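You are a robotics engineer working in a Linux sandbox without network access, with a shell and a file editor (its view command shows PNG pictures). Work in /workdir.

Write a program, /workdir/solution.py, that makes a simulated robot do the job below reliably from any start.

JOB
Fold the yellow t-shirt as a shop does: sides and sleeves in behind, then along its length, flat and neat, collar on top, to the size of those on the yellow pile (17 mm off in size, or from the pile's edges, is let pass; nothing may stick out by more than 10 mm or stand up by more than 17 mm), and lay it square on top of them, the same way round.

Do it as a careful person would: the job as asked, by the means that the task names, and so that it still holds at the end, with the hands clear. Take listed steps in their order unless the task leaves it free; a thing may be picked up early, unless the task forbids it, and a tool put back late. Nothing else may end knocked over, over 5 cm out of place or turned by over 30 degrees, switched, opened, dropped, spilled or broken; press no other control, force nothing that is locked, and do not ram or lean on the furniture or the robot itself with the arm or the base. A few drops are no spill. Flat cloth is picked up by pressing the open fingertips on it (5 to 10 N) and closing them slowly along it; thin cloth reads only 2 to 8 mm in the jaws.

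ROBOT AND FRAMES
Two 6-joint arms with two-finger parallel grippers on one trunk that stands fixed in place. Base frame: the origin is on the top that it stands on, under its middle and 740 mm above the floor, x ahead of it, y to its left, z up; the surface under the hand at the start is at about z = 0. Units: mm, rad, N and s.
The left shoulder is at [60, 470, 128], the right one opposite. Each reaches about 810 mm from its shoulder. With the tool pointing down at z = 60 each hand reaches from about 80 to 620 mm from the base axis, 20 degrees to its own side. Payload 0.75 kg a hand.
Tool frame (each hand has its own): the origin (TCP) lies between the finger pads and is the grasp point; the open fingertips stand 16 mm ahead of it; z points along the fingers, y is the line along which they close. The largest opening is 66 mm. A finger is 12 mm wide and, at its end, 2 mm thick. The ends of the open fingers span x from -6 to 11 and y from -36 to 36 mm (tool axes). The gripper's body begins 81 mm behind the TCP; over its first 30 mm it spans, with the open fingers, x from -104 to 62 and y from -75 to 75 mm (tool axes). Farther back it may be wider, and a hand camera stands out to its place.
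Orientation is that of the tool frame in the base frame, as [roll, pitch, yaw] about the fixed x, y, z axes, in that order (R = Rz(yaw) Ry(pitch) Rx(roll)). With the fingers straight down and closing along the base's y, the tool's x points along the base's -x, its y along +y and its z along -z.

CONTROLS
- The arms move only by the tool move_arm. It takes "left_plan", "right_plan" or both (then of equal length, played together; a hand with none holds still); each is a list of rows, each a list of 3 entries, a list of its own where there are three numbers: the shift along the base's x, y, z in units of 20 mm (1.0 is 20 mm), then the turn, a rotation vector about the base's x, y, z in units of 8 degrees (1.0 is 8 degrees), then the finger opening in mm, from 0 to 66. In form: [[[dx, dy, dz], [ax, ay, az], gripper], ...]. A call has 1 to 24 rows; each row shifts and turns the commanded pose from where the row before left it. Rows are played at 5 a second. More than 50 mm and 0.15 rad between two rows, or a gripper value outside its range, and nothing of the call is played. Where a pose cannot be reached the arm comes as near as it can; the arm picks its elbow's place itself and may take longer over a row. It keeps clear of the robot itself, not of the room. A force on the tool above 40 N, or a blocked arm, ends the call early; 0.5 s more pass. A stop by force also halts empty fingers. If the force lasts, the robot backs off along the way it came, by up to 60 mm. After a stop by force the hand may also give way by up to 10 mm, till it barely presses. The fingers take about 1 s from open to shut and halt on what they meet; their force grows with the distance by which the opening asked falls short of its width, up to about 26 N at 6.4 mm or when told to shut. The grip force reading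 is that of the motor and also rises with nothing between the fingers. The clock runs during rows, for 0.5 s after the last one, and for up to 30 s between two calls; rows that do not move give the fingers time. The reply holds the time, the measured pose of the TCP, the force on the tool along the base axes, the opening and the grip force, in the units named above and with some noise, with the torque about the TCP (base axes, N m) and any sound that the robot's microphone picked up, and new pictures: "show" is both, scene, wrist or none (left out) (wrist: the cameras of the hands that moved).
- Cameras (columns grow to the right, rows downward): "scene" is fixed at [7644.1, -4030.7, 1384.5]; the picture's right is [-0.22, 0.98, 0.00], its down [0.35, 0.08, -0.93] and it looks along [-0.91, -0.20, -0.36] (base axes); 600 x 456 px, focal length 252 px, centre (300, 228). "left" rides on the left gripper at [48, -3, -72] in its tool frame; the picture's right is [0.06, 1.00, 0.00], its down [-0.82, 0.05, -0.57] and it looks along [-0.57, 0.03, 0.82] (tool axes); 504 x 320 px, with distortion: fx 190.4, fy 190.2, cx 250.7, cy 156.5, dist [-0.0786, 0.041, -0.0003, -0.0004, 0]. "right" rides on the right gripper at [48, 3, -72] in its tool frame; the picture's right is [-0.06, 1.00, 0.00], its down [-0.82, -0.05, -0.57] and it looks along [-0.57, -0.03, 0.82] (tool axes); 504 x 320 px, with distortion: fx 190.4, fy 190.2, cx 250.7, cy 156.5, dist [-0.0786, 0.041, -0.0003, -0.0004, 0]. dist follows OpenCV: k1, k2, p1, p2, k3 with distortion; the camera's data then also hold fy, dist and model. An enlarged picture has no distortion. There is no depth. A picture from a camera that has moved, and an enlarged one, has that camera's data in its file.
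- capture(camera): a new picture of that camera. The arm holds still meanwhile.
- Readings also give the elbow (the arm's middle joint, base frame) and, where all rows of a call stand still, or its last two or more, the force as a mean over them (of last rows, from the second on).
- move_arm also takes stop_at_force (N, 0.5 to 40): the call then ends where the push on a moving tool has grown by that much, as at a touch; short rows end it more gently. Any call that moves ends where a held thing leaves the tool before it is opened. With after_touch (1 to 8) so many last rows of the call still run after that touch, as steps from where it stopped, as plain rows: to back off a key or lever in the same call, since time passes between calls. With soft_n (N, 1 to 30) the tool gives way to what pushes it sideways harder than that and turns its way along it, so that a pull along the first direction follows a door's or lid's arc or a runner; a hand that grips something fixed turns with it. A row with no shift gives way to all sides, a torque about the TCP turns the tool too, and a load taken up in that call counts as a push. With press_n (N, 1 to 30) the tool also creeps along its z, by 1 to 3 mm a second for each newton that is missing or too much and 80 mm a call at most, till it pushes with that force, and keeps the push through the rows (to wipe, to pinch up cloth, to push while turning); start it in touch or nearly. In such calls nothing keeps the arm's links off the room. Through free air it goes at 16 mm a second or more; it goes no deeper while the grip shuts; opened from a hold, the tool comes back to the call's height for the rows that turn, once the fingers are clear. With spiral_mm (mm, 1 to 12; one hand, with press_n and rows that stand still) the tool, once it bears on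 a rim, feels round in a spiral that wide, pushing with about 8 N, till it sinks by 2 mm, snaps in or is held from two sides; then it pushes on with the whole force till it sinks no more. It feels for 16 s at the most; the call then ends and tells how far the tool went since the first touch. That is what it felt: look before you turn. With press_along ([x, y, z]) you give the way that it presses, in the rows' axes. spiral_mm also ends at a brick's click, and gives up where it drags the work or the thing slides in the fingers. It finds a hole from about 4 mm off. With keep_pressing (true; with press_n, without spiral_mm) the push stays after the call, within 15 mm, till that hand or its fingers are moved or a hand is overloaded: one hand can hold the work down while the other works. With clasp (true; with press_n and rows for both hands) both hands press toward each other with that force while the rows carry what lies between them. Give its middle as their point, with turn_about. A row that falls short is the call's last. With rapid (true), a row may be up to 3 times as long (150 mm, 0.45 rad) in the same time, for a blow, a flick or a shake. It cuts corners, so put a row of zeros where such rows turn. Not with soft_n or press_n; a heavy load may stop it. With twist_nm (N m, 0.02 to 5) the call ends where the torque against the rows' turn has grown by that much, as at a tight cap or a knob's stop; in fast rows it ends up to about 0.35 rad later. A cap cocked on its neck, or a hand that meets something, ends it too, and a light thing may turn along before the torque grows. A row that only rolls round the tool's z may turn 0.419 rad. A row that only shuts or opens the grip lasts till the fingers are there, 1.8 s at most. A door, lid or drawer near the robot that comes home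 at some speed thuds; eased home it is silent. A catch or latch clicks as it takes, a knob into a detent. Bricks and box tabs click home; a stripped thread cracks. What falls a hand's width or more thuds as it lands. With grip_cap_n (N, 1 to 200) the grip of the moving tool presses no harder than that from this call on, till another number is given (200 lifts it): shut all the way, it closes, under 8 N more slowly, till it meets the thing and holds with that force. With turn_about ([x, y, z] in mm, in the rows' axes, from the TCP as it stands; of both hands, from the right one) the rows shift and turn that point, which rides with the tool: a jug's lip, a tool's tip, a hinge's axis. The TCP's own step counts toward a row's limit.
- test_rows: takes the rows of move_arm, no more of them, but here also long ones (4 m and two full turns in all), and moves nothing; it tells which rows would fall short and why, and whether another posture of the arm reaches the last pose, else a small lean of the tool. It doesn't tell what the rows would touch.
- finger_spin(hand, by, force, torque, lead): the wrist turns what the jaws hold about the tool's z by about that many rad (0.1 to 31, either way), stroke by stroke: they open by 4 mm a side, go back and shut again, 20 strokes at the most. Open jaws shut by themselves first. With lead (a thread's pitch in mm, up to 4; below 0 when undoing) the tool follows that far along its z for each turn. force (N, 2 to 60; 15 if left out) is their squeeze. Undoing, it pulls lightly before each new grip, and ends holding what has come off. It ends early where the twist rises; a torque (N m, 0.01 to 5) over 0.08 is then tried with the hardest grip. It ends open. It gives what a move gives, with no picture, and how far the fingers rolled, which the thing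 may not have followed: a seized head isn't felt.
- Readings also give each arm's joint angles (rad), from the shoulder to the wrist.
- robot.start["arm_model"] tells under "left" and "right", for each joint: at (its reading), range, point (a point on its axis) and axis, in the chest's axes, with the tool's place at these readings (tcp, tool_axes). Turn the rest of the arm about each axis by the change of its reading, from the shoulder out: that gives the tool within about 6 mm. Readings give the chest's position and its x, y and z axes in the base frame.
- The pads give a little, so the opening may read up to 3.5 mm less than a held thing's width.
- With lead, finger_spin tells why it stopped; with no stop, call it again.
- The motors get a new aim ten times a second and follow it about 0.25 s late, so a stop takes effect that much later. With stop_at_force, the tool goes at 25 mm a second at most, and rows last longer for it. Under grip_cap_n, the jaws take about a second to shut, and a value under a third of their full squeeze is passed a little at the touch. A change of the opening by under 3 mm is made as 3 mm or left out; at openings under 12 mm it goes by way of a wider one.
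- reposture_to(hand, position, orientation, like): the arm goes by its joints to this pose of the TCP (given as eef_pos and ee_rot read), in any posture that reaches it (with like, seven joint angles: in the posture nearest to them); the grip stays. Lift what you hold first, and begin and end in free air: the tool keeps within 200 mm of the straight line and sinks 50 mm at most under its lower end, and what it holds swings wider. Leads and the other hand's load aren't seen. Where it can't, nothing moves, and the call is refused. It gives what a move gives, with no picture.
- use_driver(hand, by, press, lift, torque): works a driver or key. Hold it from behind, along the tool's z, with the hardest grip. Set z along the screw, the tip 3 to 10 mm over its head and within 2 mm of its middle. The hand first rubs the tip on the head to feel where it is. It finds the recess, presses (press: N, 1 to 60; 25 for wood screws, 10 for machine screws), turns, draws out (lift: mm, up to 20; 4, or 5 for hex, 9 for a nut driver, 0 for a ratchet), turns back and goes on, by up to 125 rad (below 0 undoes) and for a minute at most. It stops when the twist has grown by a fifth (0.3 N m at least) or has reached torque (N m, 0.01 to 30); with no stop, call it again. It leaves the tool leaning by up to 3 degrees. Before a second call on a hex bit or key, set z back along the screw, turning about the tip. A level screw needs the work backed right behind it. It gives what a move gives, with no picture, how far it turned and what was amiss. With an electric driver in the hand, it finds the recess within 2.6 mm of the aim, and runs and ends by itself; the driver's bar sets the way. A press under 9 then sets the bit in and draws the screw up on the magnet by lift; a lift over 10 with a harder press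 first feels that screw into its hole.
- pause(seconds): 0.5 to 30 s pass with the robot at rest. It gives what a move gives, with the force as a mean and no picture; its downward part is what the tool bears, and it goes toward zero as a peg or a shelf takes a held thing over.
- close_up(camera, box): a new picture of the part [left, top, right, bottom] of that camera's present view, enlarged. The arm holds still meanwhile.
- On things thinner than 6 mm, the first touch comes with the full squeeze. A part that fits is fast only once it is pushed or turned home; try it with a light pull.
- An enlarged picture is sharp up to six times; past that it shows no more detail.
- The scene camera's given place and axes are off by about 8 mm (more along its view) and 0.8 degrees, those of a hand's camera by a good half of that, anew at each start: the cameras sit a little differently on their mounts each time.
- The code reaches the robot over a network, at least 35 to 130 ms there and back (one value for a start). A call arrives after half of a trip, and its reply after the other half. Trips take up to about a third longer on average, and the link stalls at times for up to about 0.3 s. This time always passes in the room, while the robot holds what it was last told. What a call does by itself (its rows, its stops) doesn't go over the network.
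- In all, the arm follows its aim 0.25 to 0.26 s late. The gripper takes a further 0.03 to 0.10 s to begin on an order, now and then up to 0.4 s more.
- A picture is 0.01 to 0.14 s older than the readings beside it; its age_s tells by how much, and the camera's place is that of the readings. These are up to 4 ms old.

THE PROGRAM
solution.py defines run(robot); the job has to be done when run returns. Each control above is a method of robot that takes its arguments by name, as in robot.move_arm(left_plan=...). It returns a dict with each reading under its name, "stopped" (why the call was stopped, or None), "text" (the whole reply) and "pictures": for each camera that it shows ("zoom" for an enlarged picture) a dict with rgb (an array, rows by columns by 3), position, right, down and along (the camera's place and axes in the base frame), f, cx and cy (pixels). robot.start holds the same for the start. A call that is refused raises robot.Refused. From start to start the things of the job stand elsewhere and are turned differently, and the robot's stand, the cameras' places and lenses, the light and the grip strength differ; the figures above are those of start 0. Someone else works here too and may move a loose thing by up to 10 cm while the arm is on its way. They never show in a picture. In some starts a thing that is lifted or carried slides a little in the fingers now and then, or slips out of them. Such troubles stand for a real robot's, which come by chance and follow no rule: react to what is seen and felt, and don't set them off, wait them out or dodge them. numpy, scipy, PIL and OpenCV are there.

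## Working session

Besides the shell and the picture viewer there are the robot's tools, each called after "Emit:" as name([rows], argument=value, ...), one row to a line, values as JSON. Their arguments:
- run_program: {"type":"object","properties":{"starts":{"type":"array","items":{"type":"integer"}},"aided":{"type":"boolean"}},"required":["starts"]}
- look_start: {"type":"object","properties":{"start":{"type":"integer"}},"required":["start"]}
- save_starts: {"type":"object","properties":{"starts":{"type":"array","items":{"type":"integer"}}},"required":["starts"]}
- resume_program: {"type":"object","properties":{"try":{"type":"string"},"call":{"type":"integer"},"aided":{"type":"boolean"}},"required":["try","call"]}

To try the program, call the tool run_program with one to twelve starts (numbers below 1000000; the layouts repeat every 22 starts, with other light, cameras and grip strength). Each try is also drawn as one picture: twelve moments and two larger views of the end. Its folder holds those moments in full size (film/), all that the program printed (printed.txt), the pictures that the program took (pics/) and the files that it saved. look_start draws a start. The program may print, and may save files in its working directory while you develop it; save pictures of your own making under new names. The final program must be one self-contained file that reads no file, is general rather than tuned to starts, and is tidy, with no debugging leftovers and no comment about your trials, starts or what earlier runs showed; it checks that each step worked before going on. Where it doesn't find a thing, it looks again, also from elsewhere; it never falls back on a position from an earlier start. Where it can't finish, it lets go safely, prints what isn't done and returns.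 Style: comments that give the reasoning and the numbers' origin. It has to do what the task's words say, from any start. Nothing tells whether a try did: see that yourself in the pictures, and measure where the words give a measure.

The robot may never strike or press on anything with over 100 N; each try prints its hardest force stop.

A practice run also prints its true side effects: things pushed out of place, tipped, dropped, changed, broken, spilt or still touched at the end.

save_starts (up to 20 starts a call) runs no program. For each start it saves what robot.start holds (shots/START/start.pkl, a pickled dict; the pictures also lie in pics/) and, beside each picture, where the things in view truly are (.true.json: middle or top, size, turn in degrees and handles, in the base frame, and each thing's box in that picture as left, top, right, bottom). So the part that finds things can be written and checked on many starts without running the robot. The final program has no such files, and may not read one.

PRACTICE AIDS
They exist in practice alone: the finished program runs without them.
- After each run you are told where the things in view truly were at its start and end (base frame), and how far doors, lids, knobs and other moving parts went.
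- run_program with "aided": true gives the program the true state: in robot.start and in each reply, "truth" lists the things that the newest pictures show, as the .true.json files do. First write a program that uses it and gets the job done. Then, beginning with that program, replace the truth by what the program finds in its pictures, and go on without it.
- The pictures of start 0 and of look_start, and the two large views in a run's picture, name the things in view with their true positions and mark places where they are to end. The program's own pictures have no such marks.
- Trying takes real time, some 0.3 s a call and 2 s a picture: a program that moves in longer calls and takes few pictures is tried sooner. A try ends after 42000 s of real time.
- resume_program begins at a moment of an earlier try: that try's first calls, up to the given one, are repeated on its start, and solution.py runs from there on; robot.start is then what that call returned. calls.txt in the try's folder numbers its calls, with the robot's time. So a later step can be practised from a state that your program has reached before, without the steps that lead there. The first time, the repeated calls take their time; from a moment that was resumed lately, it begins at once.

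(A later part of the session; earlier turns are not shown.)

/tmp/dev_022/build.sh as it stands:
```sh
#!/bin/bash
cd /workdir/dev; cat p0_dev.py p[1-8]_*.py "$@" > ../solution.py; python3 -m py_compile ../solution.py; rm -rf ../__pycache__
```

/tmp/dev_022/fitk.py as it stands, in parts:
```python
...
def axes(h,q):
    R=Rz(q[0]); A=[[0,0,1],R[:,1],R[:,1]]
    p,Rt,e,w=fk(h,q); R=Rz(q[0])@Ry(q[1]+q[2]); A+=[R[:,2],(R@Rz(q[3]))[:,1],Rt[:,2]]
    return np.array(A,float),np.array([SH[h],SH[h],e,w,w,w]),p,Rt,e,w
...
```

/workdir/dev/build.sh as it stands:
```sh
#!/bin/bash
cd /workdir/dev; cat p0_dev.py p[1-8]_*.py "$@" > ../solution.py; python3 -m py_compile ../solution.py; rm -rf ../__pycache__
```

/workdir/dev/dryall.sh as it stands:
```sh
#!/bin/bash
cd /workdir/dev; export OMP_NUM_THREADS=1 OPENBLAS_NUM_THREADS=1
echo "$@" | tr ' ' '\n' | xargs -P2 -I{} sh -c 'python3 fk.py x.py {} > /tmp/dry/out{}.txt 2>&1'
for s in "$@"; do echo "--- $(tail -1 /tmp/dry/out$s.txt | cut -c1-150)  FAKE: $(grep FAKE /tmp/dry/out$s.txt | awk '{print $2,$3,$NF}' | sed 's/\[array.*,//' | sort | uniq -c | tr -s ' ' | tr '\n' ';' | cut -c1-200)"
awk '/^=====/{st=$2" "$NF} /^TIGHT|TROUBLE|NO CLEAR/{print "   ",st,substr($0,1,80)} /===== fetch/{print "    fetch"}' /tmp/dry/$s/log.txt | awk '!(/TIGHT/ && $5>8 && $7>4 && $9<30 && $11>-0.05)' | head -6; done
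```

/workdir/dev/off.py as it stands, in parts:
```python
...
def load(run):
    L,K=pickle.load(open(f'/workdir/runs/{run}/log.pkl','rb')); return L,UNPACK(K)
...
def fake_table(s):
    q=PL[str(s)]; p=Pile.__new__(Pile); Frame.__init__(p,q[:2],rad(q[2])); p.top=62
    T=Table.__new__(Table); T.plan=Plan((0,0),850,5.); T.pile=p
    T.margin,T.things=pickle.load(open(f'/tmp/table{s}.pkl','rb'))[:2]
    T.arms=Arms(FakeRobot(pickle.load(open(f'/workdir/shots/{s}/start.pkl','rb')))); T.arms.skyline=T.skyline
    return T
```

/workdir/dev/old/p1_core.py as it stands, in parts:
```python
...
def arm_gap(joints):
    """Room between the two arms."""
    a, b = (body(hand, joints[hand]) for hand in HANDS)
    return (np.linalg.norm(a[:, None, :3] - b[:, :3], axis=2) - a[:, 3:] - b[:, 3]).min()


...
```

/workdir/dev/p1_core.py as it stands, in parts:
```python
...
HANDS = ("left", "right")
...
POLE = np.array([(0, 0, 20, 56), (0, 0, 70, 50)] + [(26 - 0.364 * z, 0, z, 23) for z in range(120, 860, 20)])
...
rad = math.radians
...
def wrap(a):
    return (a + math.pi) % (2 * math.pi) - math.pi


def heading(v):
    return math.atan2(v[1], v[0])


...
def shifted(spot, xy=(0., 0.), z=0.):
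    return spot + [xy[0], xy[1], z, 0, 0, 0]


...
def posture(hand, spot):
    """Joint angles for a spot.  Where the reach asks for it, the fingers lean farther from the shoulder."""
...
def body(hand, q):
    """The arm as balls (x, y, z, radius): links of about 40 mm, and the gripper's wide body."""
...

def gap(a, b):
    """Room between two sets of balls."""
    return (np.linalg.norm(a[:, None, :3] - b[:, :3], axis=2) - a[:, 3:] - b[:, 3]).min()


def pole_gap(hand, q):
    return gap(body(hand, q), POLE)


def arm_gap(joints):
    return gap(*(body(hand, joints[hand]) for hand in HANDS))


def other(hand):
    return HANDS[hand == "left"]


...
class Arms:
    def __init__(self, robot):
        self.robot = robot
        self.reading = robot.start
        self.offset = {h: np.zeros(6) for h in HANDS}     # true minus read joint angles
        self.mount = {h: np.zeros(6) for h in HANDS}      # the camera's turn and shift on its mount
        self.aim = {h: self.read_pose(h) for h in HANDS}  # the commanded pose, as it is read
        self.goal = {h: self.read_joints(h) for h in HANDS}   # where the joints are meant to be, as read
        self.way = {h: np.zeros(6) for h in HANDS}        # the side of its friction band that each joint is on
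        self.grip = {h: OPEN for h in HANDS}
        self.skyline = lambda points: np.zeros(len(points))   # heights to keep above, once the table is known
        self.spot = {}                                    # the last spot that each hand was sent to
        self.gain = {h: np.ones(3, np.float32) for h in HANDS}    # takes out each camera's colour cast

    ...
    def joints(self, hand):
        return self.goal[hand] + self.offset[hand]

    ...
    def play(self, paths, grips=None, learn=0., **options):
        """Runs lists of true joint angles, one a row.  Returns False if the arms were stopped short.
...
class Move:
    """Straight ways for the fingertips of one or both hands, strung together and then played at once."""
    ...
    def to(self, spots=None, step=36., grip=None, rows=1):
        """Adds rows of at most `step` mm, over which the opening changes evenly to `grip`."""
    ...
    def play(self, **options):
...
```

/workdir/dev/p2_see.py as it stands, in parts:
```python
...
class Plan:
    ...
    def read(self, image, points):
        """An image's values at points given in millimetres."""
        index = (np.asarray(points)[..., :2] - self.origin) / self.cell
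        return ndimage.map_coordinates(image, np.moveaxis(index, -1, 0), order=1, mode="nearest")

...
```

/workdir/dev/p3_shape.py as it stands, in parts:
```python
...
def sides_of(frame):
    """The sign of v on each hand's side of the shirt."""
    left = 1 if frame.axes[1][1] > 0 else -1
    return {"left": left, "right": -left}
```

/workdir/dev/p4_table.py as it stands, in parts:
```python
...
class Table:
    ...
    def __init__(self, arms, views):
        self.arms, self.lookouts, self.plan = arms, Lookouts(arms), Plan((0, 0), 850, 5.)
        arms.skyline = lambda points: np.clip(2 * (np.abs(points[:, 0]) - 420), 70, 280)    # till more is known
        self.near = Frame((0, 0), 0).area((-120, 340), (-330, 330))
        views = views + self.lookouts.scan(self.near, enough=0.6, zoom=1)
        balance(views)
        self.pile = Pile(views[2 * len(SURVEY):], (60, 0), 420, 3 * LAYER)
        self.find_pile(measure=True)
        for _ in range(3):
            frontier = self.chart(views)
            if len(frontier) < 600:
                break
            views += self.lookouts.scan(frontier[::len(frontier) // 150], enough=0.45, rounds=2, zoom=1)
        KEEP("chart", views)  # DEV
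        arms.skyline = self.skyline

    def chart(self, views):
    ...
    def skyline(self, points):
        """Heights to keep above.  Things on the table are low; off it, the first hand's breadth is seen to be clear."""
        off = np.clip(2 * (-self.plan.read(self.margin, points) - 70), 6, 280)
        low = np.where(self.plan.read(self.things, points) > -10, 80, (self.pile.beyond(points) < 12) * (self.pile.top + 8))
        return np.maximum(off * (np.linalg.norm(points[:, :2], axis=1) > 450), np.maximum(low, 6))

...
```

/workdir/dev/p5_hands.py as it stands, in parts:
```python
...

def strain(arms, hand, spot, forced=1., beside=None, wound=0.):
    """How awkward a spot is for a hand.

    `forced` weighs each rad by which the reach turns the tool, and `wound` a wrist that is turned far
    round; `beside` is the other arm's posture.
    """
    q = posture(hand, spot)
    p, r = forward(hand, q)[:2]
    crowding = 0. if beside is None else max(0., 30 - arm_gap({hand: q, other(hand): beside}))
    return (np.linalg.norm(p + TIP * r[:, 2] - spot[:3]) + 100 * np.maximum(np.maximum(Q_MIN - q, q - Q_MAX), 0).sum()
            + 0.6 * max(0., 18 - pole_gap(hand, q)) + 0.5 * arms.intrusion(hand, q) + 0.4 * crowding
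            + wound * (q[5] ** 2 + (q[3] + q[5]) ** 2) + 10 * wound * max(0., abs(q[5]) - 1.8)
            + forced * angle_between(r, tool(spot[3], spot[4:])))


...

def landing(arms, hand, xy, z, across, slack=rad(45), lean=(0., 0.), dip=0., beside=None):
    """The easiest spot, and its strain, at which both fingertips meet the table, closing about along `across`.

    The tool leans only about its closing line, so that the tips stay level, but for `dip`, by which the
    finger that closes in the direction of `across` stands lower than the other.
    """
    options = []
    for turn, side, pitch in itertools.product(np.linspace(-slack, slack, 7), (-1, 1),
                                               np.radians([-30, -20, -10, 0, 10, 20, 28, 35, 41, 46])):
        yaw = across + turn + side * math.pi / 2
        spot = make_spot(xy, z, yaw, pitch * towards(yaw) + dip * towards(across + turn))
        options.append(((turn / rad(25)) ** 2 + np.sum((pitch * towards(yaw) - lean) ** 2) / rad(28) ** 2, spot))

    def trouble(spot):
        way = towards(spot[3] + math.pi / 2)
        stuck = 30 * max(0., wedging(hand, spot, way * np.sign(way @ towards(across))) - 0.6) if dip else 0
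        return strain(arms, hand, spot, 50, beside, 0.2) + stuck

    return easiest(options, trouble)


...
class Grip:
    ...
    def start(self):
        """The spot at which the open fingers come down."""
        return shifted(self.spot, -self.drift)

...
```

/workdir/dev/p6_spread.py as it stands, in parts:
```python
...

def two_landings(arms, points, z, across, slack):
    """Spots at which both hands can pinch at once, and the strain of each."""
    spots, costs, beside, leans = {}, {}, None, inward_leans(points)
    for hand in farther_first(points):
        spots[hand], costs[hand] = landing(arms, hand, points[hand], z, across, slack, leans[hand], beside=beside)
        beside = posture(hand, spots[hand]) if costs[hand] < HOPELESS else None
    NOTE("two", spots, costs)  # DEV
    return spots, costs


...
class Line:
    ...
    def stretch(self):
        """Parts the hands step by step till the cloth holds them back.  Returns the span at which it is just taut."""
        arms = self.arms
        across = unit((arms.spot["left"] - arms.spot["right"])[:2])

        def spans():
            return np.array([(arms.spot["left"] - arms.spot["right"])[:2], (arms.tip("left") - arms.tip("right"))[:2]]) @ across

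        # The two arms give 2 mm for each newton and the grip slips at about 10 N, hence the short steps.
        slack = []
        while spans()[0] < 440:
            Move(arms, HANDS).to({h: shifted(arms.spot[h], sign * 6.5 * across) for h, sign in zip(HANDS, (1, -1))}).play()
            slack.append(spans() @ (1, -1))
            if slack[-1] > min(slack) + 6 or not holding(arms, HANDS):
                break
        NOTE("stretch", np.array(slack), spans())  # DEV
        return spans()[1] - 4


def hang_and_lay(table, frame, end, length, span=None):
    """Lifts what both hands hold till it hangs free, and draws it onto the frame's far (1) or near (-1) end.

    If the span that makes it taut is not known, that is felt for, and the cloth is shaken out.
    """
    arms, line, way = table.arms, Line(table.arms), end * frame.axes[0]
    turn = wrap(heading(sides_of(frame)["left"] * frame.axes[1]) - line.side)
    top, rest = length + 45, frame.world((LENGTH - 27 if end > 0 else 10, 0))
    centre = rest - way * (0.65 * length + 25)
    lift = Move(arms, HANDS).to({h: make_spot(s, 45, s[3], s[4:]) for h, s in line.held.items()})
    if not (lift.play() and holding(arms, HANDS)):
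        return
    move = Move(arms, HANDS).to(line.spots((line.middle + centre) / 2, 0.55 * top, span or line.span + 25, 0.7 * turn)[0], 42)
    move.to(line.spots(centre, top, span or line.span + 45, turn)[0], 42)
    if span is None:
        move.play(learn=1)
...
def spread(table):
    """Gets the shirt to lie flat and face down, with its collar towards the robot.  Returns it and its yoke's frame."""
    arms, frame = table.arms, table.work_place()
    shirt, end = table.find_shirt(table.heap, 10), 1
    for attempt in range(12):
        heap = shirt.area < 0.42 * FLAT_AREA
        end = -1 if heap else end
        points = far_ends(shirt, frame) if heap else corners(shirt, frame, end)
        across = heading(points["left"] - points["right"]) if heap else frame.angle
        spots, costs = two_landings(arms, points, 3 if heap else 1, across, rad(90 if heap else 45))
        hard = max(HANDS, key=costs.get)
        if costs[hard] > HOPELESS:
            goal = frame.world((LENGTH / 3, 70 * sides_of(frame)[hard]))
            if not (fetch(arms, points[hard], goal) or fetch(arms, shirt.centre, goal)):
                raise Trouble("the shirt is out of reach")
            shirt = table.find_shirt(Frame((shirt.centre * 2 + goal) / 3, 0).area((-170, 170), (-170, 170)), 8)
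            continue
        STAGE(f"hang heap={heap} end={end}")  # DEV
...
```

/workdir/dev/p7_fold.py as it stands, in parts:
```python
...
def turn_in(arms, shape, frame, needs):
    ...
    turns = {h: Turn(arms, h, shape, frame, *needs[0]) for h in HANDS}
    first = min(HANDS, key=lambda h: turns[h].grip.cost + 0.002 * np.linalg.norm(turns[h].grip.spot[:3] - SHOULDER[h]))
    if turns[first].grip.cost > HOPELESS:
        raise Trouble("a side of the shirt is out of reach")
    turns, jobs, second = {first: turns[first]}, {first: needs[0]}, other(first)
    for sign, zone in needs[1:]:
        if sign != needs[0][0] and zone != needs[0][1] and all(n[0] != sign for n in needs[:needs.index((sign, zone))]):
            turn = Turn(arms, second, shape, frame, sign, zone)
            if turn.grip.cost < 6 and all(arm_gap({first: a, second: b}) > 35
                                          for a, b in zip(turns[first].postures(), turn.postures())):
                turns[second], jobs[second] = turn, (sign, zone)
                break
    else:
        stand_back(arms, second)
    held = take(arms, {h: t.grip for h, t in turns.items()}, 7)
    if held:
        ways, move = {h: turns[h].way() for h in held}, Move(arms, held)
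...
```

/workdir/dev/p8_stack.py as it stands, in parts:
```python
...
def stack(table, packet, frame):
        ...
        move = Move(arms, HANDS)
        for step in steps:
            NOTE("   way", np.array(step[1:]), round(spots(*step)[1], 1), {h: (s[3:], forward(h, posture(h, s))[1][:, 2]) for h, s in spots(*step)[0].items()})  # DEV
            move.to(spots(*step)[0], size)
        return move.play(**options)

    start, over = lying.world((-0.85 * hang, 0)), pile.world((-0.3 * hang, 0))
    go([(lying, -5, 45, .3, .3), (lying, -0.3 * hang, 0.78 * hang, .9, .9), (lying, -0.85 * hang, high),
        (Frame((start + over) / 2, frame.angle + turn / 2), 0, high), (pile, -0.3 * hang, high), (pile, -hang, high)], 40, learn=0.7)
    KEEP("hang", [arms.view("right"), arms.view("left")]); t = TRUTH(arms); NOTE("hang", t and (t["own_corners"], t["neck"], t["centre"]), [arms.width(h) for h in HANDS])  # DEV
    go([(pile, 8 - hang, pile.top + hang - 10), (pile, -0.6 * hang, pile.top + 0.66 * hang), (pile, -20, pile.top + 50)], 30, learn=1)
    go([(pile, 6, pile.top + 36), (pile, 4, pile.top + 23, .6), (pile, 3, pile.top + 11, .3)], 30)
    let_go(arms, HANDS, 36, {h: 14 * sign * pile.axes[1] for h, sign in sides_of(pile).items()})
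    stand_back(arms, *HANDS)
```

```bash
cd /workdir/dev; python3 - <<'E'
s=open('p5_hands.py').read()
s=s.replace("def strain(arms, hand, spot, forced=1., beside=None, wound=0.):","def strain(arms, hand, spot, forced=1., beside=None):")
s=s.replace("""    `forced` weighs each rad by which the reach turns the tool, and `wound` a wrist that is turned far
    round; `beside` is the other arm's posture.""","""    `forced` weighs each rad by which the reach turns the tool; `beside` is the other arm's posture.""")
s=s.replace("""            + wound * (q[5] ** 2 + (q[3] + q[5]) ** 2) + 10 * wound * max(0., abs(q[5]) - 1.8)
""","")
s=s.replace("18 - pole_gap(hand, q))","18 - pole_gap(hand, q, arms.side))")
s=s.replace("lean=(0., 0.), dip=0., beside=None):","lean=(0., 0.), dip=0., beside=None, twist=0.):")
s=s.replace("""stands lower than the other.
""","""stands lower than the other.  The wrist is left room
    to turn the tool by `twist` afterwards.
""")
s=s.replace("""        return strain(arms, hand, spot, 50, beside, 0.2) + stuck""","""        q = posture(hand, spot)
        roll = max(q[5], q[5] - twist, key=abs)
        wound = 0.2 * (roll ** 2 + (q[3] + roll) ** 2) + 2 * max(0., abs(roll) - 1.8)
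        return strain(arms, hand, spot, 50, beside) + stuck + wound""")
open('p5_hands.py','w').write(s)
s=open('p1_core.py').read()
s=s.replace('''def pole_gap(hand, q):
    return gap(body(hand, q), POLE)
''','''def pole_gap(hand, q, side=0):
    """Room between an arm and the pole; given a side (the sign of x), the arm may pass only there."""
    balls = body(hand, q)
    apart = balls[:, None, :3] - POLE[:, :3]
    apart[..., 0] *= apart[..., 0] * side >= 0
    return (np.linalg.norm(apart, axis=2) - balls[:, 3:] - POLE[:, 3]).min()
''')
a=s.index('def gap(a, b):'); b=s.index('def pole_gap')
s=s[:a]+s[b:]
s=s.replace('''    return gap(*(body(hand, joints[hand]) for hand in HANDS))
''','''    """Room between the two arms."""
    a, b = (body(hand, joints[hand]) for hand in HANDS)
    return (np.linalg.norm(a[:, None, :3] - b[:, :3], axis=2) - a[:, 3:] - b[:, 3]).min()
''')
s=s.replace('''        self.spot = {}  ''','''        self.side = 0                                     # the side of the pole on which the work lies
        self.spot = {}  ''')
open('p1_core.py','w').write(s)
s=open('p4_table.py').read()
s=s.replace("        arms.skyline = self.skyline\n","        arms.skyline, arms.side = self.skyline, np.sign(self.plan.xy[self.margin > 0][:, 0].mean())\n")
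s=s.replace("off = np.clip(2 * (","off = np.clip(1.5 * (")
open('p4_table.py','w').write(s)
s=open('p6_spread.py').read()
s=s.replace("def two_landings(arms, points, z, across, slack):","def squaring(frame, points):\n    \"\"\"The turn that brings the line between the two hands' points square across the frame.\"\"\"\n    return wrap(heading(sides_of(frame)[\"left\"] * frame.axes[1]) - heading(points[\"left\"] - points[\"right\"]))\n\n\ndef two_landings(arms, points, z, across, slack, twist):")
s=s.replace("leans[hand], beside=beside)","leans[hand], 0, beside, twist)").replace("rad(90 if heap else 45))","rad(90 if heap else 45), squaring(frame, points))")
s=s.replace('''    turn = wrap(heading(sides_of(frame)["left"] * frame.axes[1]) - line.side)
''','''    turn = squaring(frame, line.held)
''')
s=s.replace('''        while spans()[0] < 440:
            Move(arms, HANDS).to({h: shifted(arms.spot[h], sign * 6.5 * across) for h, sign in zip(HANDS, (1, -1))}).play()
''','''        while spans()[0] < 440 and all(strain(arms, h, arms.spot[h], 0) < 5 for h in HANDS):
            Move(arms, HANDS).to({h: shifted(arms.spot[h], sign * 6.5 * across) for h, sign in zip(HANDS, (1, -1))}).play()
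''')
open('p6_spread.py','w').write(s)
s=open('p8_stack.py').read()
s=s.replace("(pile, -0.3 * hang, high), (pile, -hang, high)]","(pile, -0.3 * hang, high), (pile, -0.65 * hang, high), (pile, -hang, high)]")
open('p8_stack.py','w').write(s)
E
sed -i 's/T.arms.skyline=T.skyline/T.arms.skyline=T.skyline; T.arms.side=-1 if s==17 else 1/' off.py
./dryall.sh 1 3 5 7 12 14 15 16 18 19 20 21; grep -A16 "^carry" /tmp/dry/21/log.txt | grep way | sed 's/array//g' | cut -c1-190
```

```text
--- 1 sim time 290 cpu 22  FAKE: 
--- 3 sim time 324 cpu 28  FAKE: 
    hang 71 TIGHT arms 224 pole 333 intrusion 0 joints -0.05
    hang 71 TIGHT arms 234 pole 333 intrusion 0 joints -0.06
--- 5 sim time 371 cpu 34  FAKE: 
--- 7 sim time 361 cpu 35  FAKE: 
    side 227 TIGHT arms 8 pole 222 intrusion 0 joints 0.23
    stack 559 TIGHT arms 115 pole 159 intrusion 0 joints -0.05
--- 12 sim time 228 cpu 21  FAKE: 
--- 14 sim time 250 cpu 24  FAKE: 
    hang 73 TIGHT arms 222 pole 326 intrusion 0 joints -0.06
--- 15 sim time 362 cpu 34  FAKE: 
    hang 71 TIGHT arms 146 pole -2 intrusion 0 joints 0.27
    length 478 TIGHT arms 38 pole -1 intrusion 0 joints 0.31
--- 16 sim time 296 cpu 30  FAKE:  1 arms 312; 2 unreachable left 79;
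    hang 71 TIGHT arms 56 pole 82 intrusion 0 joints -0.18
    side 300 TIGHT arms 4 pole 269 intrusion 0 joints 0.21
    stack 453 TIGHT arms 65 pole 247 intrusion 43 joints 0.15
--- 18 sim time 318 cpu 30  FAKE: 
--- 19 sim time 242 cpu 23  FAKE: 
--- 20 sim time 257 cpu 24  FAKE: 
    side 246 TIGHT arms 22 pole 97 intrusion 10 joints -0.07
--- 21 sim time 245 cpu 22  FAKE: 
    stack 296 TIGHT arms 96 pole 1 intrusion 0 joints 0.14
   way [-5.  45.   0.3  0.3] 0.0 {'right': (([-0.14,  0.13,  0.32]), ([ 0.13,  0.31, -0.94])), 'left': (([-0.26, -0.01, -0.35]), ([-0.01, -0.34, -0.94]))}
   way [-47.36 123.14   0.9    0.9 ] 0.0 {'right': (([-0.14,  0.32,  0.43]), ([ 0.31,  0.41, -0.86])), 'left': (([-0.26,  0.1 , -0.54]), ([ 0.1 , -0.51, -0.85]))}
   way [-134.19  244.97] 0.0 {'right': (([-0.14,  0.36,  0.45]), ([ 0.34,  0.42, -0.84])), 'left': (([-0.26,  0.12, -0.57]), ([ 0.11, -0.54, -0.83]))}
   way [  0.   244.97] 0.0 {'left': (([-0.01,  0.26, -0.53]), ([ 0.24, -0.5 , -0.83])), 'right': (([0.11, 0.23, 0.52]), ([ 0.22,  0.49, -0.84]))}
   way [-47.36 244.97] 1.0 {'left': (([ 0.24, -0.14, -0.44]), ([-0.17, -0.64, -0.75])), 'right': (([0.36, 0.1 , 0.56]), ([ 0.09,  0.53, -0.84]))}
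   way [-102.62  244.97] 2.6 {'left': (([ 0.24, -0.4 , -0.44]), ([-0.41, -0.64, -0.64])), 'right': (([ 0.36, -0.02,  0.49]), ([-0.02,  0.47, -0.88]))}
   way [-157.87  244.97] 4.0 {'left': (([ 0.24, -0.53,  0.08]), ([-0.64, -0.65, -0.42])), 'right': (([0.36, 0.1 , 0.42]), ([ 0.1 ,  0.41, -0.91]))}
```

```bash
cd /workdir/dev; sed -i 's/second: b}) > 35/second: b}) > 55/' p7_fold.py; python3 - <<'E'
import pickle
print({s:int(round(pickle.load(open(f'/workdir/shots/{s}/start.pkl','rb'))['left_eef_pos'][0]/3))%4 for s in range(22)})
E
./build.sh x.py; cp -r /workdir/dev /tmp/dev_024
```

```text
{0: 0, 1: 0, 2: 3, 3: 3, 4: 3, 5: 1, 6: 0, 7: 1, 8: 1, 9: 2, 10: 2, 11: 0, 12: 2, 13: 0, 14: 0, 15: 3, 16: 3, 17: 0, 18: 1, 19: 0, 20: 1, 21: 0}
```

Emit:
run_program(starts=[0,21,1,5,7,18,9,10,12,3,4,16], aided=true)

```text
start 0: the program crashed; ended at 92 s after 95 calls; force stops 0; side effects: none; picture: runs/024_start0/film.png
truly, at the start (base frame, mm): tape roll middle [491.0, -406.0, 24.0], turned -88.0 degrees; forme leaflet middle [521.0, -697.0, 133.0], turned 2.0 degrees; card box middle [720.0, -378.0, 18.0], turned 100.0 degrees
truly, at the end (base frame, mm): yellow t-shirt middle [209.0, 187.0, 10.0], its own corners (two of the hem, then the upper outer ends) [[397.0, 328.0, 2.0], [379.0, 50.0, 5.0], [141.0, -1.0, 10.0], [223.0, 383.0, 9.0]], the middle of its top edge [191.0, 136.0, 10.0], 65% lying open; folded yellow t-shirt middle [167.0, -211.0, 52.0], turned -59.0 degrees; folded yellow t-shirt middle [166.0, -216.0, 31.0], turned -58.0 degrees; folded yellow t-shirt middle [174.0, -218.0, 10.0], turned -60.0 degrees
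Traceback (most recent call last):
  File "solution.py", line 1796, in run
    shirt, yoke = spread(table)
                  ~~~~~~^^^^^^^
  File "solution.py", line 1523, in spread
    FAKE(table, frame, "flat")  # DEV
    ~~~~^^^^^^^^^^^^^^^^^^^^^^
  File "solution.py", line 46, in FAKE
    if hasattr(table.arms.robot, "tex"): table.arms.robot.show(frame, what)
                                         ~~~~~~~~~~~~~~~~~~~~~^^^^^^^^^^^^^
TypeError: Robot.__getattr__.<locals>.call() takes 0 positional arguments but 2 were given

start 21: the program crashed; ended at 95 s after 101 calls; force stops 0; side effects: none; picture: runs/024_start21/film.png
truly, at the start (base frame, mm): tape roll middle [323.0, -461.0, 24.0], turned -98.0 degrees; card box middle [554.0, -473.0, 18.0], turned 90.0 degrees; forme leaflet middle [302.0, -752.0, 133.0], turned -8.0 degrees
truly, at the end (base frame, mm): yellow t-shirt middle [205.0, 174.0, 9.0], its own corners (two of the hem, then the upper outer ends) [[388.0, 288.0, 12.0], [359.0, 61.0, 1.0], [136.0, -5.0, 24.0], [187.0, 343.0, 1.0]], the middle of its top edge [194.0, 133.0, 12.0], 62% lying open; folded yellow t-shirt middle [-15.0, -245.0, 52.0], turned -76.0 degrees; folded yellow t-shirt middle [-17.0, -249.0, 31.0], turned -75.0 degrees; folded yellow t-shirt middle [-9.0, -251.0, 10.0], turned -77.0 degrees
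Traceback (most recent call last):
  File "solution.py", line 1796, in run
    shirt, yoke = spread(table)
                  ~~~~~~^^^^^^^
  File "solution.py", line 1523, in spread
    FAKE(table, frame, "flat")  # DEV
    ~~~~^^^^^^^^^^^^^^^^^^^^^^
  File "solution.py", line 46, in FAKE
    if hasattr(table.arms.robot, "tex"): table.arms.robot.show(frame, what)
                                         ~~~~~~~~~~~~~~~~~~~~~^^^^^^^^^^^^^
TypeError: Robot.__getattr__.<locals>.call() takes 0 positional arguments but 2 were given

start 1: the program crashed; ended at 93 s after 100 calls; force stops 0; side effects: none; picture: runs/024_start1/film.png
truly, at the start (base frame, mm): yellow t-shirt middle [175.0, 46.0, 24.0], its own corners (two of the hem, then the upper outer ends) [[181.0, 76.0, 1.0], [161.0, 61.0, 1.0], [177.0, -8.0, 1.0], [108.0, 93.0, 7.0]], the middle of its top edge [231.0, 22.0, 10.0], 23% lying open; tape roll middle [490.0, -533.0, 24.0], turned -94.0 degrees; card box middle [721.0, -528.0, 18.0], turned 94.0 degrees; forme leaflet middle [491.0, -825.0, 133.0], turned -4.0 degrees
truly, at the end (base frame, mm): yellow t-shirt middle [221.0, 153.0, 8.0], its own corners (two of the hem, then the upper outer ends) [[386.0, 262.0, 2.0], [392.0, 2.0, 2.0], [161.0, 26.0, 14.0], [212.0, 334.0, 1.0]], the middle of its top edge [210.0, 114.0, 10.0], 65% lying open; folded yellow t-shirt middle [197.0, -209.0, 52.0], turned -109.0 degrees; folded yellow t-shirt middle [194.0, -212.0, 31.0], turned -108.0 degrees; folded yellow t-shirt middle [198.0, -218.0, 10.0], turned -111.0 degrees
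Traceback (most recent call last):
  File "solution.py", line 1796, in run
    shirt, yoke = spread(table)
                  ~~~~~~^^^^^^^
  File "solution.py", line 1523, in spread
    FAKE(table, frame, "flat")  # DEV
    ~~~~^^^^^^^^^^^^^^^^^^^^^^
  File "solution.py", line 46, in FAKE
    if hasattr(table.arms.robot, "tex"): table.arms.robot.show(frame, what)
                                         ~~~~~~~~~~~~~~~~~~~~~^^^^^^^^^^^^^
TypeError: Robot.__getattr__.<locals>.call() takes 0 positional arguments but 2 were given

start 5: the program crashed; ended at 96 s after 94 calls; force stops 0; side effects: none; picture: runs/024_start5/film.png
truly, at the start (base frame, mm): yellow t-shirt middle [175.0, 26.0, 24.0], its own corners (two of the hem, then the upper outer ends) [[165.0, 55.0, 1.0], [155.0, 32.0, 1.0], [201.0, -22.0, 1.0], [93.0, 37.0, 7.0]], the middle of its top edge [235.0, 29.0, 10.0], 23% lying open; tape roll middle [458.0, -570.0, 24.0], turned -94.0 degrees; card box middle [688.0, -566.0, 18.0], turned 94.0 degrees; folded yellow t-shirt middle [197.0, -212.0, 52.0], turned -124.0 degrees; folded yellow t-shirt middle [194.0, -207.0, 31.0], turned -123.0 degrees; folded yellow t-shirt middle [196.0, -216.0, 10.0], turned -126.0 degrees; card box middle [757.0, 422.0, 18.0], turned 81.0 degrees; forme leaflet middle [457.0, -862.0, 133.0], turned -4.0 degrees
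truly, at the end (base frame, mm): yellow t-shirt middle [225.0, 182.0, 8.0], its own corners (two of the hem, then the upper outer ends) [[412.0, 276.0, 2.0], [371.0, 34.0, 2.0], [156.0, 65.0, 18.0], [258.0, 375.0, 5.0]], the middle of its top edge [209.0, 138.0, 13.0], 64% lying open; folded yellow t-shirt middle [197.0, -212.0, 52.0], turned -124.0 degrees; folded yellow t-shirt middle [194.0, -207.0, 31.0], turned -123.0 degrees; folded yellow t-shirt middle [196.0, -216.0, 10.0], turned -126.0 degrees
Traceback (most recent call last):
  File "solution.py", line 1796, in run
    shirt, yoke = spread(table)
                  ~~~~~~^^^^^^^
  File "solution.py", line 1523, in spread
    FAKE(table, frame, "flat")  # DEV
    ~~~~^^^^^^^^^^^^^^^^^^^^^^
  File "solution.py", line 46, in FAKE
    if hasattr(table.arms.robot, "tex"): table.arms.robot.show(frame, what)
                                         ~~~~~~~~~~~~~~~~~~~~~^^^^^^^^^^^^^
TypeError: Robot.__getattr__.<locals>.call() takes 0 positional arguments but 2 were given

start 7: the program crashed; ended at 99 s after 95 calls; force stops 0; side effects: none; picture: runs/024_start7/film.png
truly, at the start (base frame, mm): yellow t-shirt middle [133.0, 127.0, 24.0], its own corners (two of the hem, then the upper outer ends) [[142.0, 156.0, 1.0], [120.0, 143.0, 1.0], [128.0, 73.0, 1.0], [71.0, 182.0, 7.0]], the middle of its top edge [185.0, 97.0, 10.0], 23% lying open; tape roll middle [468.0, -520.0, 24.0], turned -97.0 degrees; card box middle [699.0, -528.0, 18.0], turned 91.0 degrees; forme leaflet middle [452.0, -811.0, 133.0], turned -7.0 degrees; folded yellow t-shirt middle [230.0, -160.0, 10.0], turned -101.0 degrees
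truly, at the end (base frame, mm): yellow t-shirt middle [242.0, 195.0, 8.0], its own corners (two of the hem, then the upper outer ends) [[429.0, 292.0, 2.0], [388.0, 49.0, 9.0], [167.0, 36.0, 19.0], [252.0, 371.0, 1.0]], the middle of its top edge [218.0, 154.0, 8.0], 63% lying open; folded yellow t-shirt middle [226.0, -151.0, 52.0], turned -99.0 degrees; folded yellow t-shirt middle [225.0, -152.0, 31.0], turned -98.0 degrees; folded yellow t-shirt middle [230.0, -160.0, 10.0], turned -101.0 degrees
Traceback (most recent call last):
  File "solution.py", line 1796, in run
    shirt, yoke = spread(table)
                  ~~~~~~^^^^^^^
  File "solution.py", line 1523, in spread
    FAKE(table, frame, "flat")  # DEV
    ~~~~^^^^^^^^^^^^^^^^^^^^^^
  File "solution.py", line 46, in FAKE
    if hasattr(table.arms.robot, "tex"): table.arms.robot.show(frame, what)
                                         ~~~~~~~~~~~~~~~~~~~~~^^^^^^^^^^^^^
TypeError: Robot.__getattr__.<locals>.call() takes 0 positional arguments but 2 were given

start 18: the program crashed; ended at 95 s after 100 calls; force stops 0; side effects: none; picture: runs/024_start18/film.png
truly, at the start (base frame, mm): yellow t-shirt middle [174.0, 44.0, 24.0], its own corners (two of the hem, then the upper outer ends) [[161.0, 72.0, 1.0], [154.0, 48.0, 1.0], [207.0, 1.0, 1.0], [92.0, 43.0, 7.0]], the middle of its top edge [234.0, 57.0, 10.0], 23% lying open; tape roll middle [502.0, -528.0, 24.0], turned -90.0 degrees; folded yellow t-shirt middle [251.0, -228.0, 52.0], turned -61.0 degrees; folded yellow t-shirt middle [249.0, -233.0, 31.0], turned -60.0 degrees; folded yellow t-shirt middle [257.0, -235.0, 10.0], turned -63.0 degrees; card box middle [732.0, -507.0, 18.0], turned 98.0 degrees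; forme leaflet middle [523.0, -819.0, 133.0], turned 0.0 degrees
truly, at the end (base frame, mm): yellow t-shirt middle [214.0, 158.0, 7.0], its own corners (two of the hem, then the upper outer ends) [[419.0, 277.0, 3.0], [373.0, -5.0, 4.0], [146.0, 13.0, 17.0], [234.0, 363.0, 12.0]], the middle of its top edge [211.0, 111.0, 7.0], 65% lying open; folded yellow t-shirt middle [251.0, -228.0, 52.0], turned -61.0 degrees; folded yellow t-shirt middle [249.0, -233.0, 31.0], turned -60.0 degrees; folded yellow t-shirt middle [257.0, -235.0, 10.0], turned -63.0 degrees
Traceback (most recent call last):
  File "solution.py", line 1796, in run
    shirt, yoke = spread(table)
                  ~~~~~~^^^^^^^
  File "solution.py", line 1523, in spread
    FAKE(table, frame, "flat")  # DEV
    ~~~~^^^^^^^^^^^^^^^^^^^^^^
  File "solution.py", line 46, in FAKE
    if hasattr(table.arms.robot, "tex"): table.arms.robot.show(frame, what)
                                         ~~~~~~~~~~~~~~~~~~~~~^^^^^^^^^^^^^
TypeError: Robot.__getattr__.<locals>.call() takes 0 positional arguments but 2 were given

start 9: the program crashed; ended at 92 s after 92 calls; force stops 0; side effects: none; picture: runs/024_start9/film.png
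truly, at the start (base frame, mm): yellow t-shirt middle [161.0, 97.0, 24.0], its own corners (two of the hem, then the upper outer ends) [[140.0, 119.0, 1.0], [141.0, 93.0, 1.0], [206.0, 66.0, 1.0], [83.0, 70.0, 7.0]], the middle of its top edge [214.0, 127.0, 10.0], 23% lying open; tape roll middle [545.0, -455.0, 24.0], turned -84.0 degrees; forme leaflet middle [595.0, -743.0, 133.0], turned 6.0 degrees; card box middle [772.0, -411.0, 18.0], turned 104.0 degrees
truly, at the end (base frame, mm): yellow t-shirt middle [204.0, 137.0, 7.0], its own corners (two of the hem, then the upper outer ends) [[412.0, 259.0, 2.0], [356.0, -12.0, 8.0], [126.0, -25.0, 14.0], [230.0, 346.0, 10.0]], the middle of its top edge [208.0, 92.0, 6.0], 65% lying open; folded yellow t-shirt middle [125.0, -231.0, 52.0], turned -97.0 degrees; folded yellow t-shirt middle [124.0, -237.0, 31.0], turned -95.0 degrees; folded yellow t-shirt middle [129.0, -242.0, 10.0], turned -98.0 degrees
Traceback (most recent call last):
  File "solution.py", line 1796, in run
    shirt, yoke = spread(table)
                  ~~~~~~^^^^^^^
  File "solution.py", line 1523, in spread
    FAKE(table, frame, "flat")  # DEV
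    ~~~~^^^^^^^^^^^^^^^^^^^^^^
  File "solution.py", line 46, in FAKE
    if hasattr(table.arms.robot, "tex"): table.arms.robot.show(frame, what)
                                         ~~~~~~~~~~~~~~~~~~~~~^^^^^^^^^^^^^
TypeError: Robot.__getattr__.<locals>.call() takes 0 positional arguments but 2 were given

start 10: the program crashed; ended at 95 s after 98 calls; force stops 0; side effects: none; picture: runs/024_start10/film.png
truly, at the start (base frame, mm): yellow t-shirt middle [124.0, 121.0, 24.0], its own corners (two of the hem, then the upper outer ends) [[115.0, 150.0, 1.0], [104.0, 128.0, 1.0], [150.0, 73.0, 1.0], [42.0, 133.0, 7.0]], the middle of its top edge [184.0, 124.0, 10.0], 23% lying open; tape roll middle [567.0, -378.0, 24.0], turned -77.0 degrees; forme leaflet middle [654.0, -656.0, 133.0], turned 13.0 degrees
truly, at the end (base frame, mm): yellow t-shirt middle [206.0, 175.0, 8.0], its own corners (two of the hem, then the upper outer ends) [[409.0, 310.0, 2.0], [371.0, 29.0, 3.0], [134.0, 60.0, 14.0], [190.0, 331.0, 1.0]], the middle of its top edge [190.0, 129.0, 10.0], 65% lying open; folded yellow t-shirt middle [201.0, -210.0, 52.0], turned -96.0 degrees; folded yellow t-shirt middle [198.0, -212.0, 31.0], turned -95.0 degrees; folded yellow t-shirt middle [203.0, -216.0, 10.0], turned -97.0 degrees
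Traceback (most recent call last):
  File "solution.py", line 1796, in run
    shirt, yoke = spread(table)
                  ~~~~~~^^^^^^^
  File "solution.py", line 1523, in spread
    FAKE(table, frame, "flat")  # DEV
    ~~~~^^^^^^^^^^^^^^^^^^^^^^
  File "solution.py", line 46, in FAKE
    if hasattr(table.arms.robot, "tex"): table.arms.robot.show(frame, what)
                                         ~~~~~~~~~~~~~~~~~~~~~^^^^^^^^^^^^^
TypeError: Robot.__getattr__.<locals>.call() takes 0 positional arguments but 2 were given

start 12: the program crashed; ended at 90 s after 101 calls; force stops 0; side effects: none; picture: runs/024_start12/film.png
truly, at the start (base frame, mm): yellow t-shirt middle [128.0, 125.0, 24.0], its own corners (two of the hem, then the upper outer ends) [[139.0, 154.0, 1.0], [117.0, 143.0, 1.0], [119.0, 72.0, 1.0], [71.0, 185.0, 7.0]], the middle of its top edge [178.0, 91.0, 10.0], 23% lying open; tape roll middle [355.0, -552.0, 24.0], turned -101.0 degrees; card box middle [584.0, -576.0, 18.0], turned 87.0 degrees; forme leaflet middle [319.0, -842.0, 133.0], turned -11.0 degrees; folded yellow t-shirt middle [84.0, -222.0, 52.0], turned -82.0 degrees; folded yellow t-shirt middle [83.0, -224.0, 31.0], turned -81.0 degrees; folded yellow t-shirt middle [90.0, -227.0, 10.0], turned -83.0 degrees
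truly, at the end (base frame, mm): yellow t-shirt middle [216.0, 182.0, 14.0], its own corners (two of the hem, then the upper outer ends) [[350.0, 261.0, 19.0], [335.0, 32.0, 2.0], [126.0, 42.0, 1.0], [272.0, 293.0, 1.0]], the middle of its top edge [277.0, 163.0, 23.0], 43% lying open; folded yellow t-shirt middle [84.0, -222.0, 52.0], turned -82.0 degrees; folded yellow t-shirt middle [83.0, -224.0, 31.0], turned -81.0 degrees; folded yellow t-shirt middle [90.0, -227.0, 10.0], turned -83.0 degrees
Traceback (most recent call last):
  File "solution.py", line 1796, in run
    shirt, yoke = spread(table)
                  ~~~~~~^^^^^^^
  File "solution.py", line 1523, in spread
    FAKE(table, frame, "flat")  # DEV
    ~~~~^^^^^^^^^^^^^^^^^^^^^^
  File "solution.py", line 46, in FAKE
    if hasattr(table.arms.robot, "tex"): table.arms.robot.show(frame, what)
                                         ~~~~~~~~~~~~~~~~~~~~~^^^^^^^^^^^^^
TypeError: Robot.__getattr__.<locals>.call() takes 0 positional arguments but 2 were given

start 3: the program crashed; ended at 95 s after 100 calls; force stops 0; side effects: none; picture: runs/024_start3/film.png
truly, at the start (base frame, mm): yellow t-shirt middle [75.0, 173.0, 24.0], its own corners (two of the hem, then the upper outer ends) [[70.0, 203.0, 1.0], [56.0, 182.0, 1.0], [95.0, 123.0, 1.0], [-5.0, 195.0, 7.0]], the middle of its top edge [136.0, 169.0, 10.0], 23% lying open; tape roll middle [561.0, -355.0, 24.0], turned -83.0 degrees; forme leaflet middle [617.0, -641.0, 133.0], turned 7.0 degrees; folded yellow t-shirt middle [175.0, -168.0, 52.0], turned -98.0 degrees; wood type e block middle [443.0, -862.0, 12.0], turned 7.0 degrees; flower ornament middle [378.0, -871.0, 12.0], turned 7.0 degrees
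truly, at the end (base frame, mm): yellow t-shirt middle [193.0, 172.0, 10.0], its own corners (two of the hem, then the upper outer ends) [[401.0, 236.0, 9.0], [241.0, -20.0, 4.0], [154.0, 44.0, 9.0], [251.0, 381.0, 8.0]], the middle of its top edge [226.0, 126.0, 10.0], 54% lying open; folded yellow t-shirt middle [175.0, -168.0, 52.0], turned -98.0 degrees; folded yellow t-shirt middle [173.0, -173.0, 31.0], turned -97.0 degrees; folded yellow t-shirt middle [178.0, -177.0, 10.0], turned -100.0 degrees
Traceback (most recent call last):
  File "solution.py", line 1796, in run
    shirt, yoke = spread(table)
                  ~~~~~~^^^^^^^
  File "solution.py", line 1523, in spread
    FAKE(table, frame, "flat")  # DEV
    ~~~~^^^^^^^^^^^^^^^^^^^^^^
  File "solution.py", line 46, in FAKE
    if hasattr(table.arms.robot, "tex"): table.arms.robot.show(frame, what)
                                         ~~~~~~~~~~~~~~~~~~~~~^^^^^^^^^^^^^
TypeError: Robot.__getattr__.<locals>.call() takes 0 positional arguments but 2 were given

start 4: the program crashed; ended at 95 s after 102 calls; force stops 0; side effects: none; picture: runs/024_start4/film.png
truly, at the start (base frame, mm): yellow t-shirt middle [45.0, 149.0, 24.0], its own corners (two of the hem, then the upper outer ends) [[23.0, 170.0, 1.0], [25.0, 145.0, 1.0], [90.0, 119.0, 1.0], [-32.0, 120.0, 7.0]], the middle of its top edge [97.0, 181.0, 10.0], 23% lying open; tape roll middle [534.0, -348.0, 24.0], turned -77.0 degrees; forme leaflet middle [617.0, -627.0, 133.0], turned 13.0 degrees; folded yellow t-shirt middle [222.0, -191.0, 52.0], turned -67.0 degrees; folded yellow t-shirt middle [221.0, -186.0, 31.0], turned -66.0 degrees; folded yellow t-shirt middle [229.0, -189.0, 10.0], turned -69.0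 degrees; wood type e block middle [466.0, -864.0, 12.0], turned 13.0 degrees; card box middle [754.0, -278.0, 18.0], turned 111.0 degrees
truly, at the end (base frame, mm): yellow t-shirt middle [164.0, 128.0, 9.0], its own corners (two of the hem, then the upper outer ends) [[367.0, 214.0, 9.0], [234.0, -56.0, 2.0], [122.0, -17.0, 1.0], [213.0, 340.0, 7.0]], the middle of its top edge [200.0, 101.0, 18.0], 54% lying open; folded yellow t-shirt middle [222.0, -191.0, 52.0], turned -67.0 degrees; folded yellow t-shirt middle [221.0, -186.0, 31.0], turned -66.0 degrees; folded yellow t-shirt middle [229.0, -189.0, 10.0], turned -69.0 degrees
Traceback (most recent call last):
  File "solution.py", line 1796, in run
    shirt, yoke = spread(table)
                  ~~~~~~^^^^^^^
  File "solution.py", line 1523, in spread
    FAKE(table, frame, "flat")  # DEV
    ~~~~^^^^^^^^^^^^^^^^^^^^^^
  File "solution.py", line 46, in FAKE
    if hasattr(table.arms.robot, "tex"): table.arms.robot.show(frame, what)
                                         ~~~~~~~~~~~~~~~~~~~~~^^^^^^^^^^^^^
TypeError: Robot.__getattr__.<locals>.call() takes 0 positional arguments but 2 were given

start 16: the program crashed; ended at 75 s after 81 calls; force stops 0; side effects: none; picture: runs/024_start16/film.png
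truly, at the start (base frame, mm): yellow t-shirt middle [72.0, 226.0, 24.0], its own corners (two of the hem, then the upper outer ends) [[67.0, 257.0, 1.0], [53.0, 235.0, 1.0], [92.0, 176.0, 1.0], [-7.0, 248.0, 7.0]], the middle of its top edge [132.0, 222.0, 10.0], 23% lying open; tape roll middle [495.0, -413.0, 24.0], turned -87.0 degrees; forme leaflet middle [528.0, -703.0, 133.0], turned 3.0 degrees; card box middle [724.0, -383.0, 18.0], turned 101.0 degrees; folded yellow t-shirt middle [253.0, -103.0, 52.0], turned -103.0 degrees; folded yellow t-shirt middle [250.0, -107.0, 31.0], turned -102.0 degrees; folded yellow t-shirt middle [255.0, -112.0, 10.0], turned -104.0 degrees
truly, at the end (base frame, mm): yellow t-shirt middle [477.0, 126.0, 20.0], its own corners (two of the hem, then the upper outer ends) [[610.0, 224.0, 6.0], [440.0, 121.0, 2.0], [470.0, -8.0, 18.0], [568.0, 264.0, 1.0]], the middle of its top edge [509.0, 40.0, 2.0], 29% lying open
Traceback (most recent call last):
  File "solution.py", line 1796, in run
    shirt, yoke = spread(table)
                  ~~~~~~^^^^^^^
  File "solution.py", line 1523, in spread
    FAKE(table, frame, "flat")  # DEV
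    ~~~~^^^^^^^^^^^^^^^^^^^^^^
  File "solution.py", line 46, in FAKE
    if hasattr(table.arms.robot, "tex"): table.arms.robot.show(frame, what)
                                         ~~~~~~~~~~~~~~~~~~~~~^^^^^^^^^^^^^
TypeError: Robot.__getattr__.<locals>.call() takes 0 positional arguments but 2 were given
```

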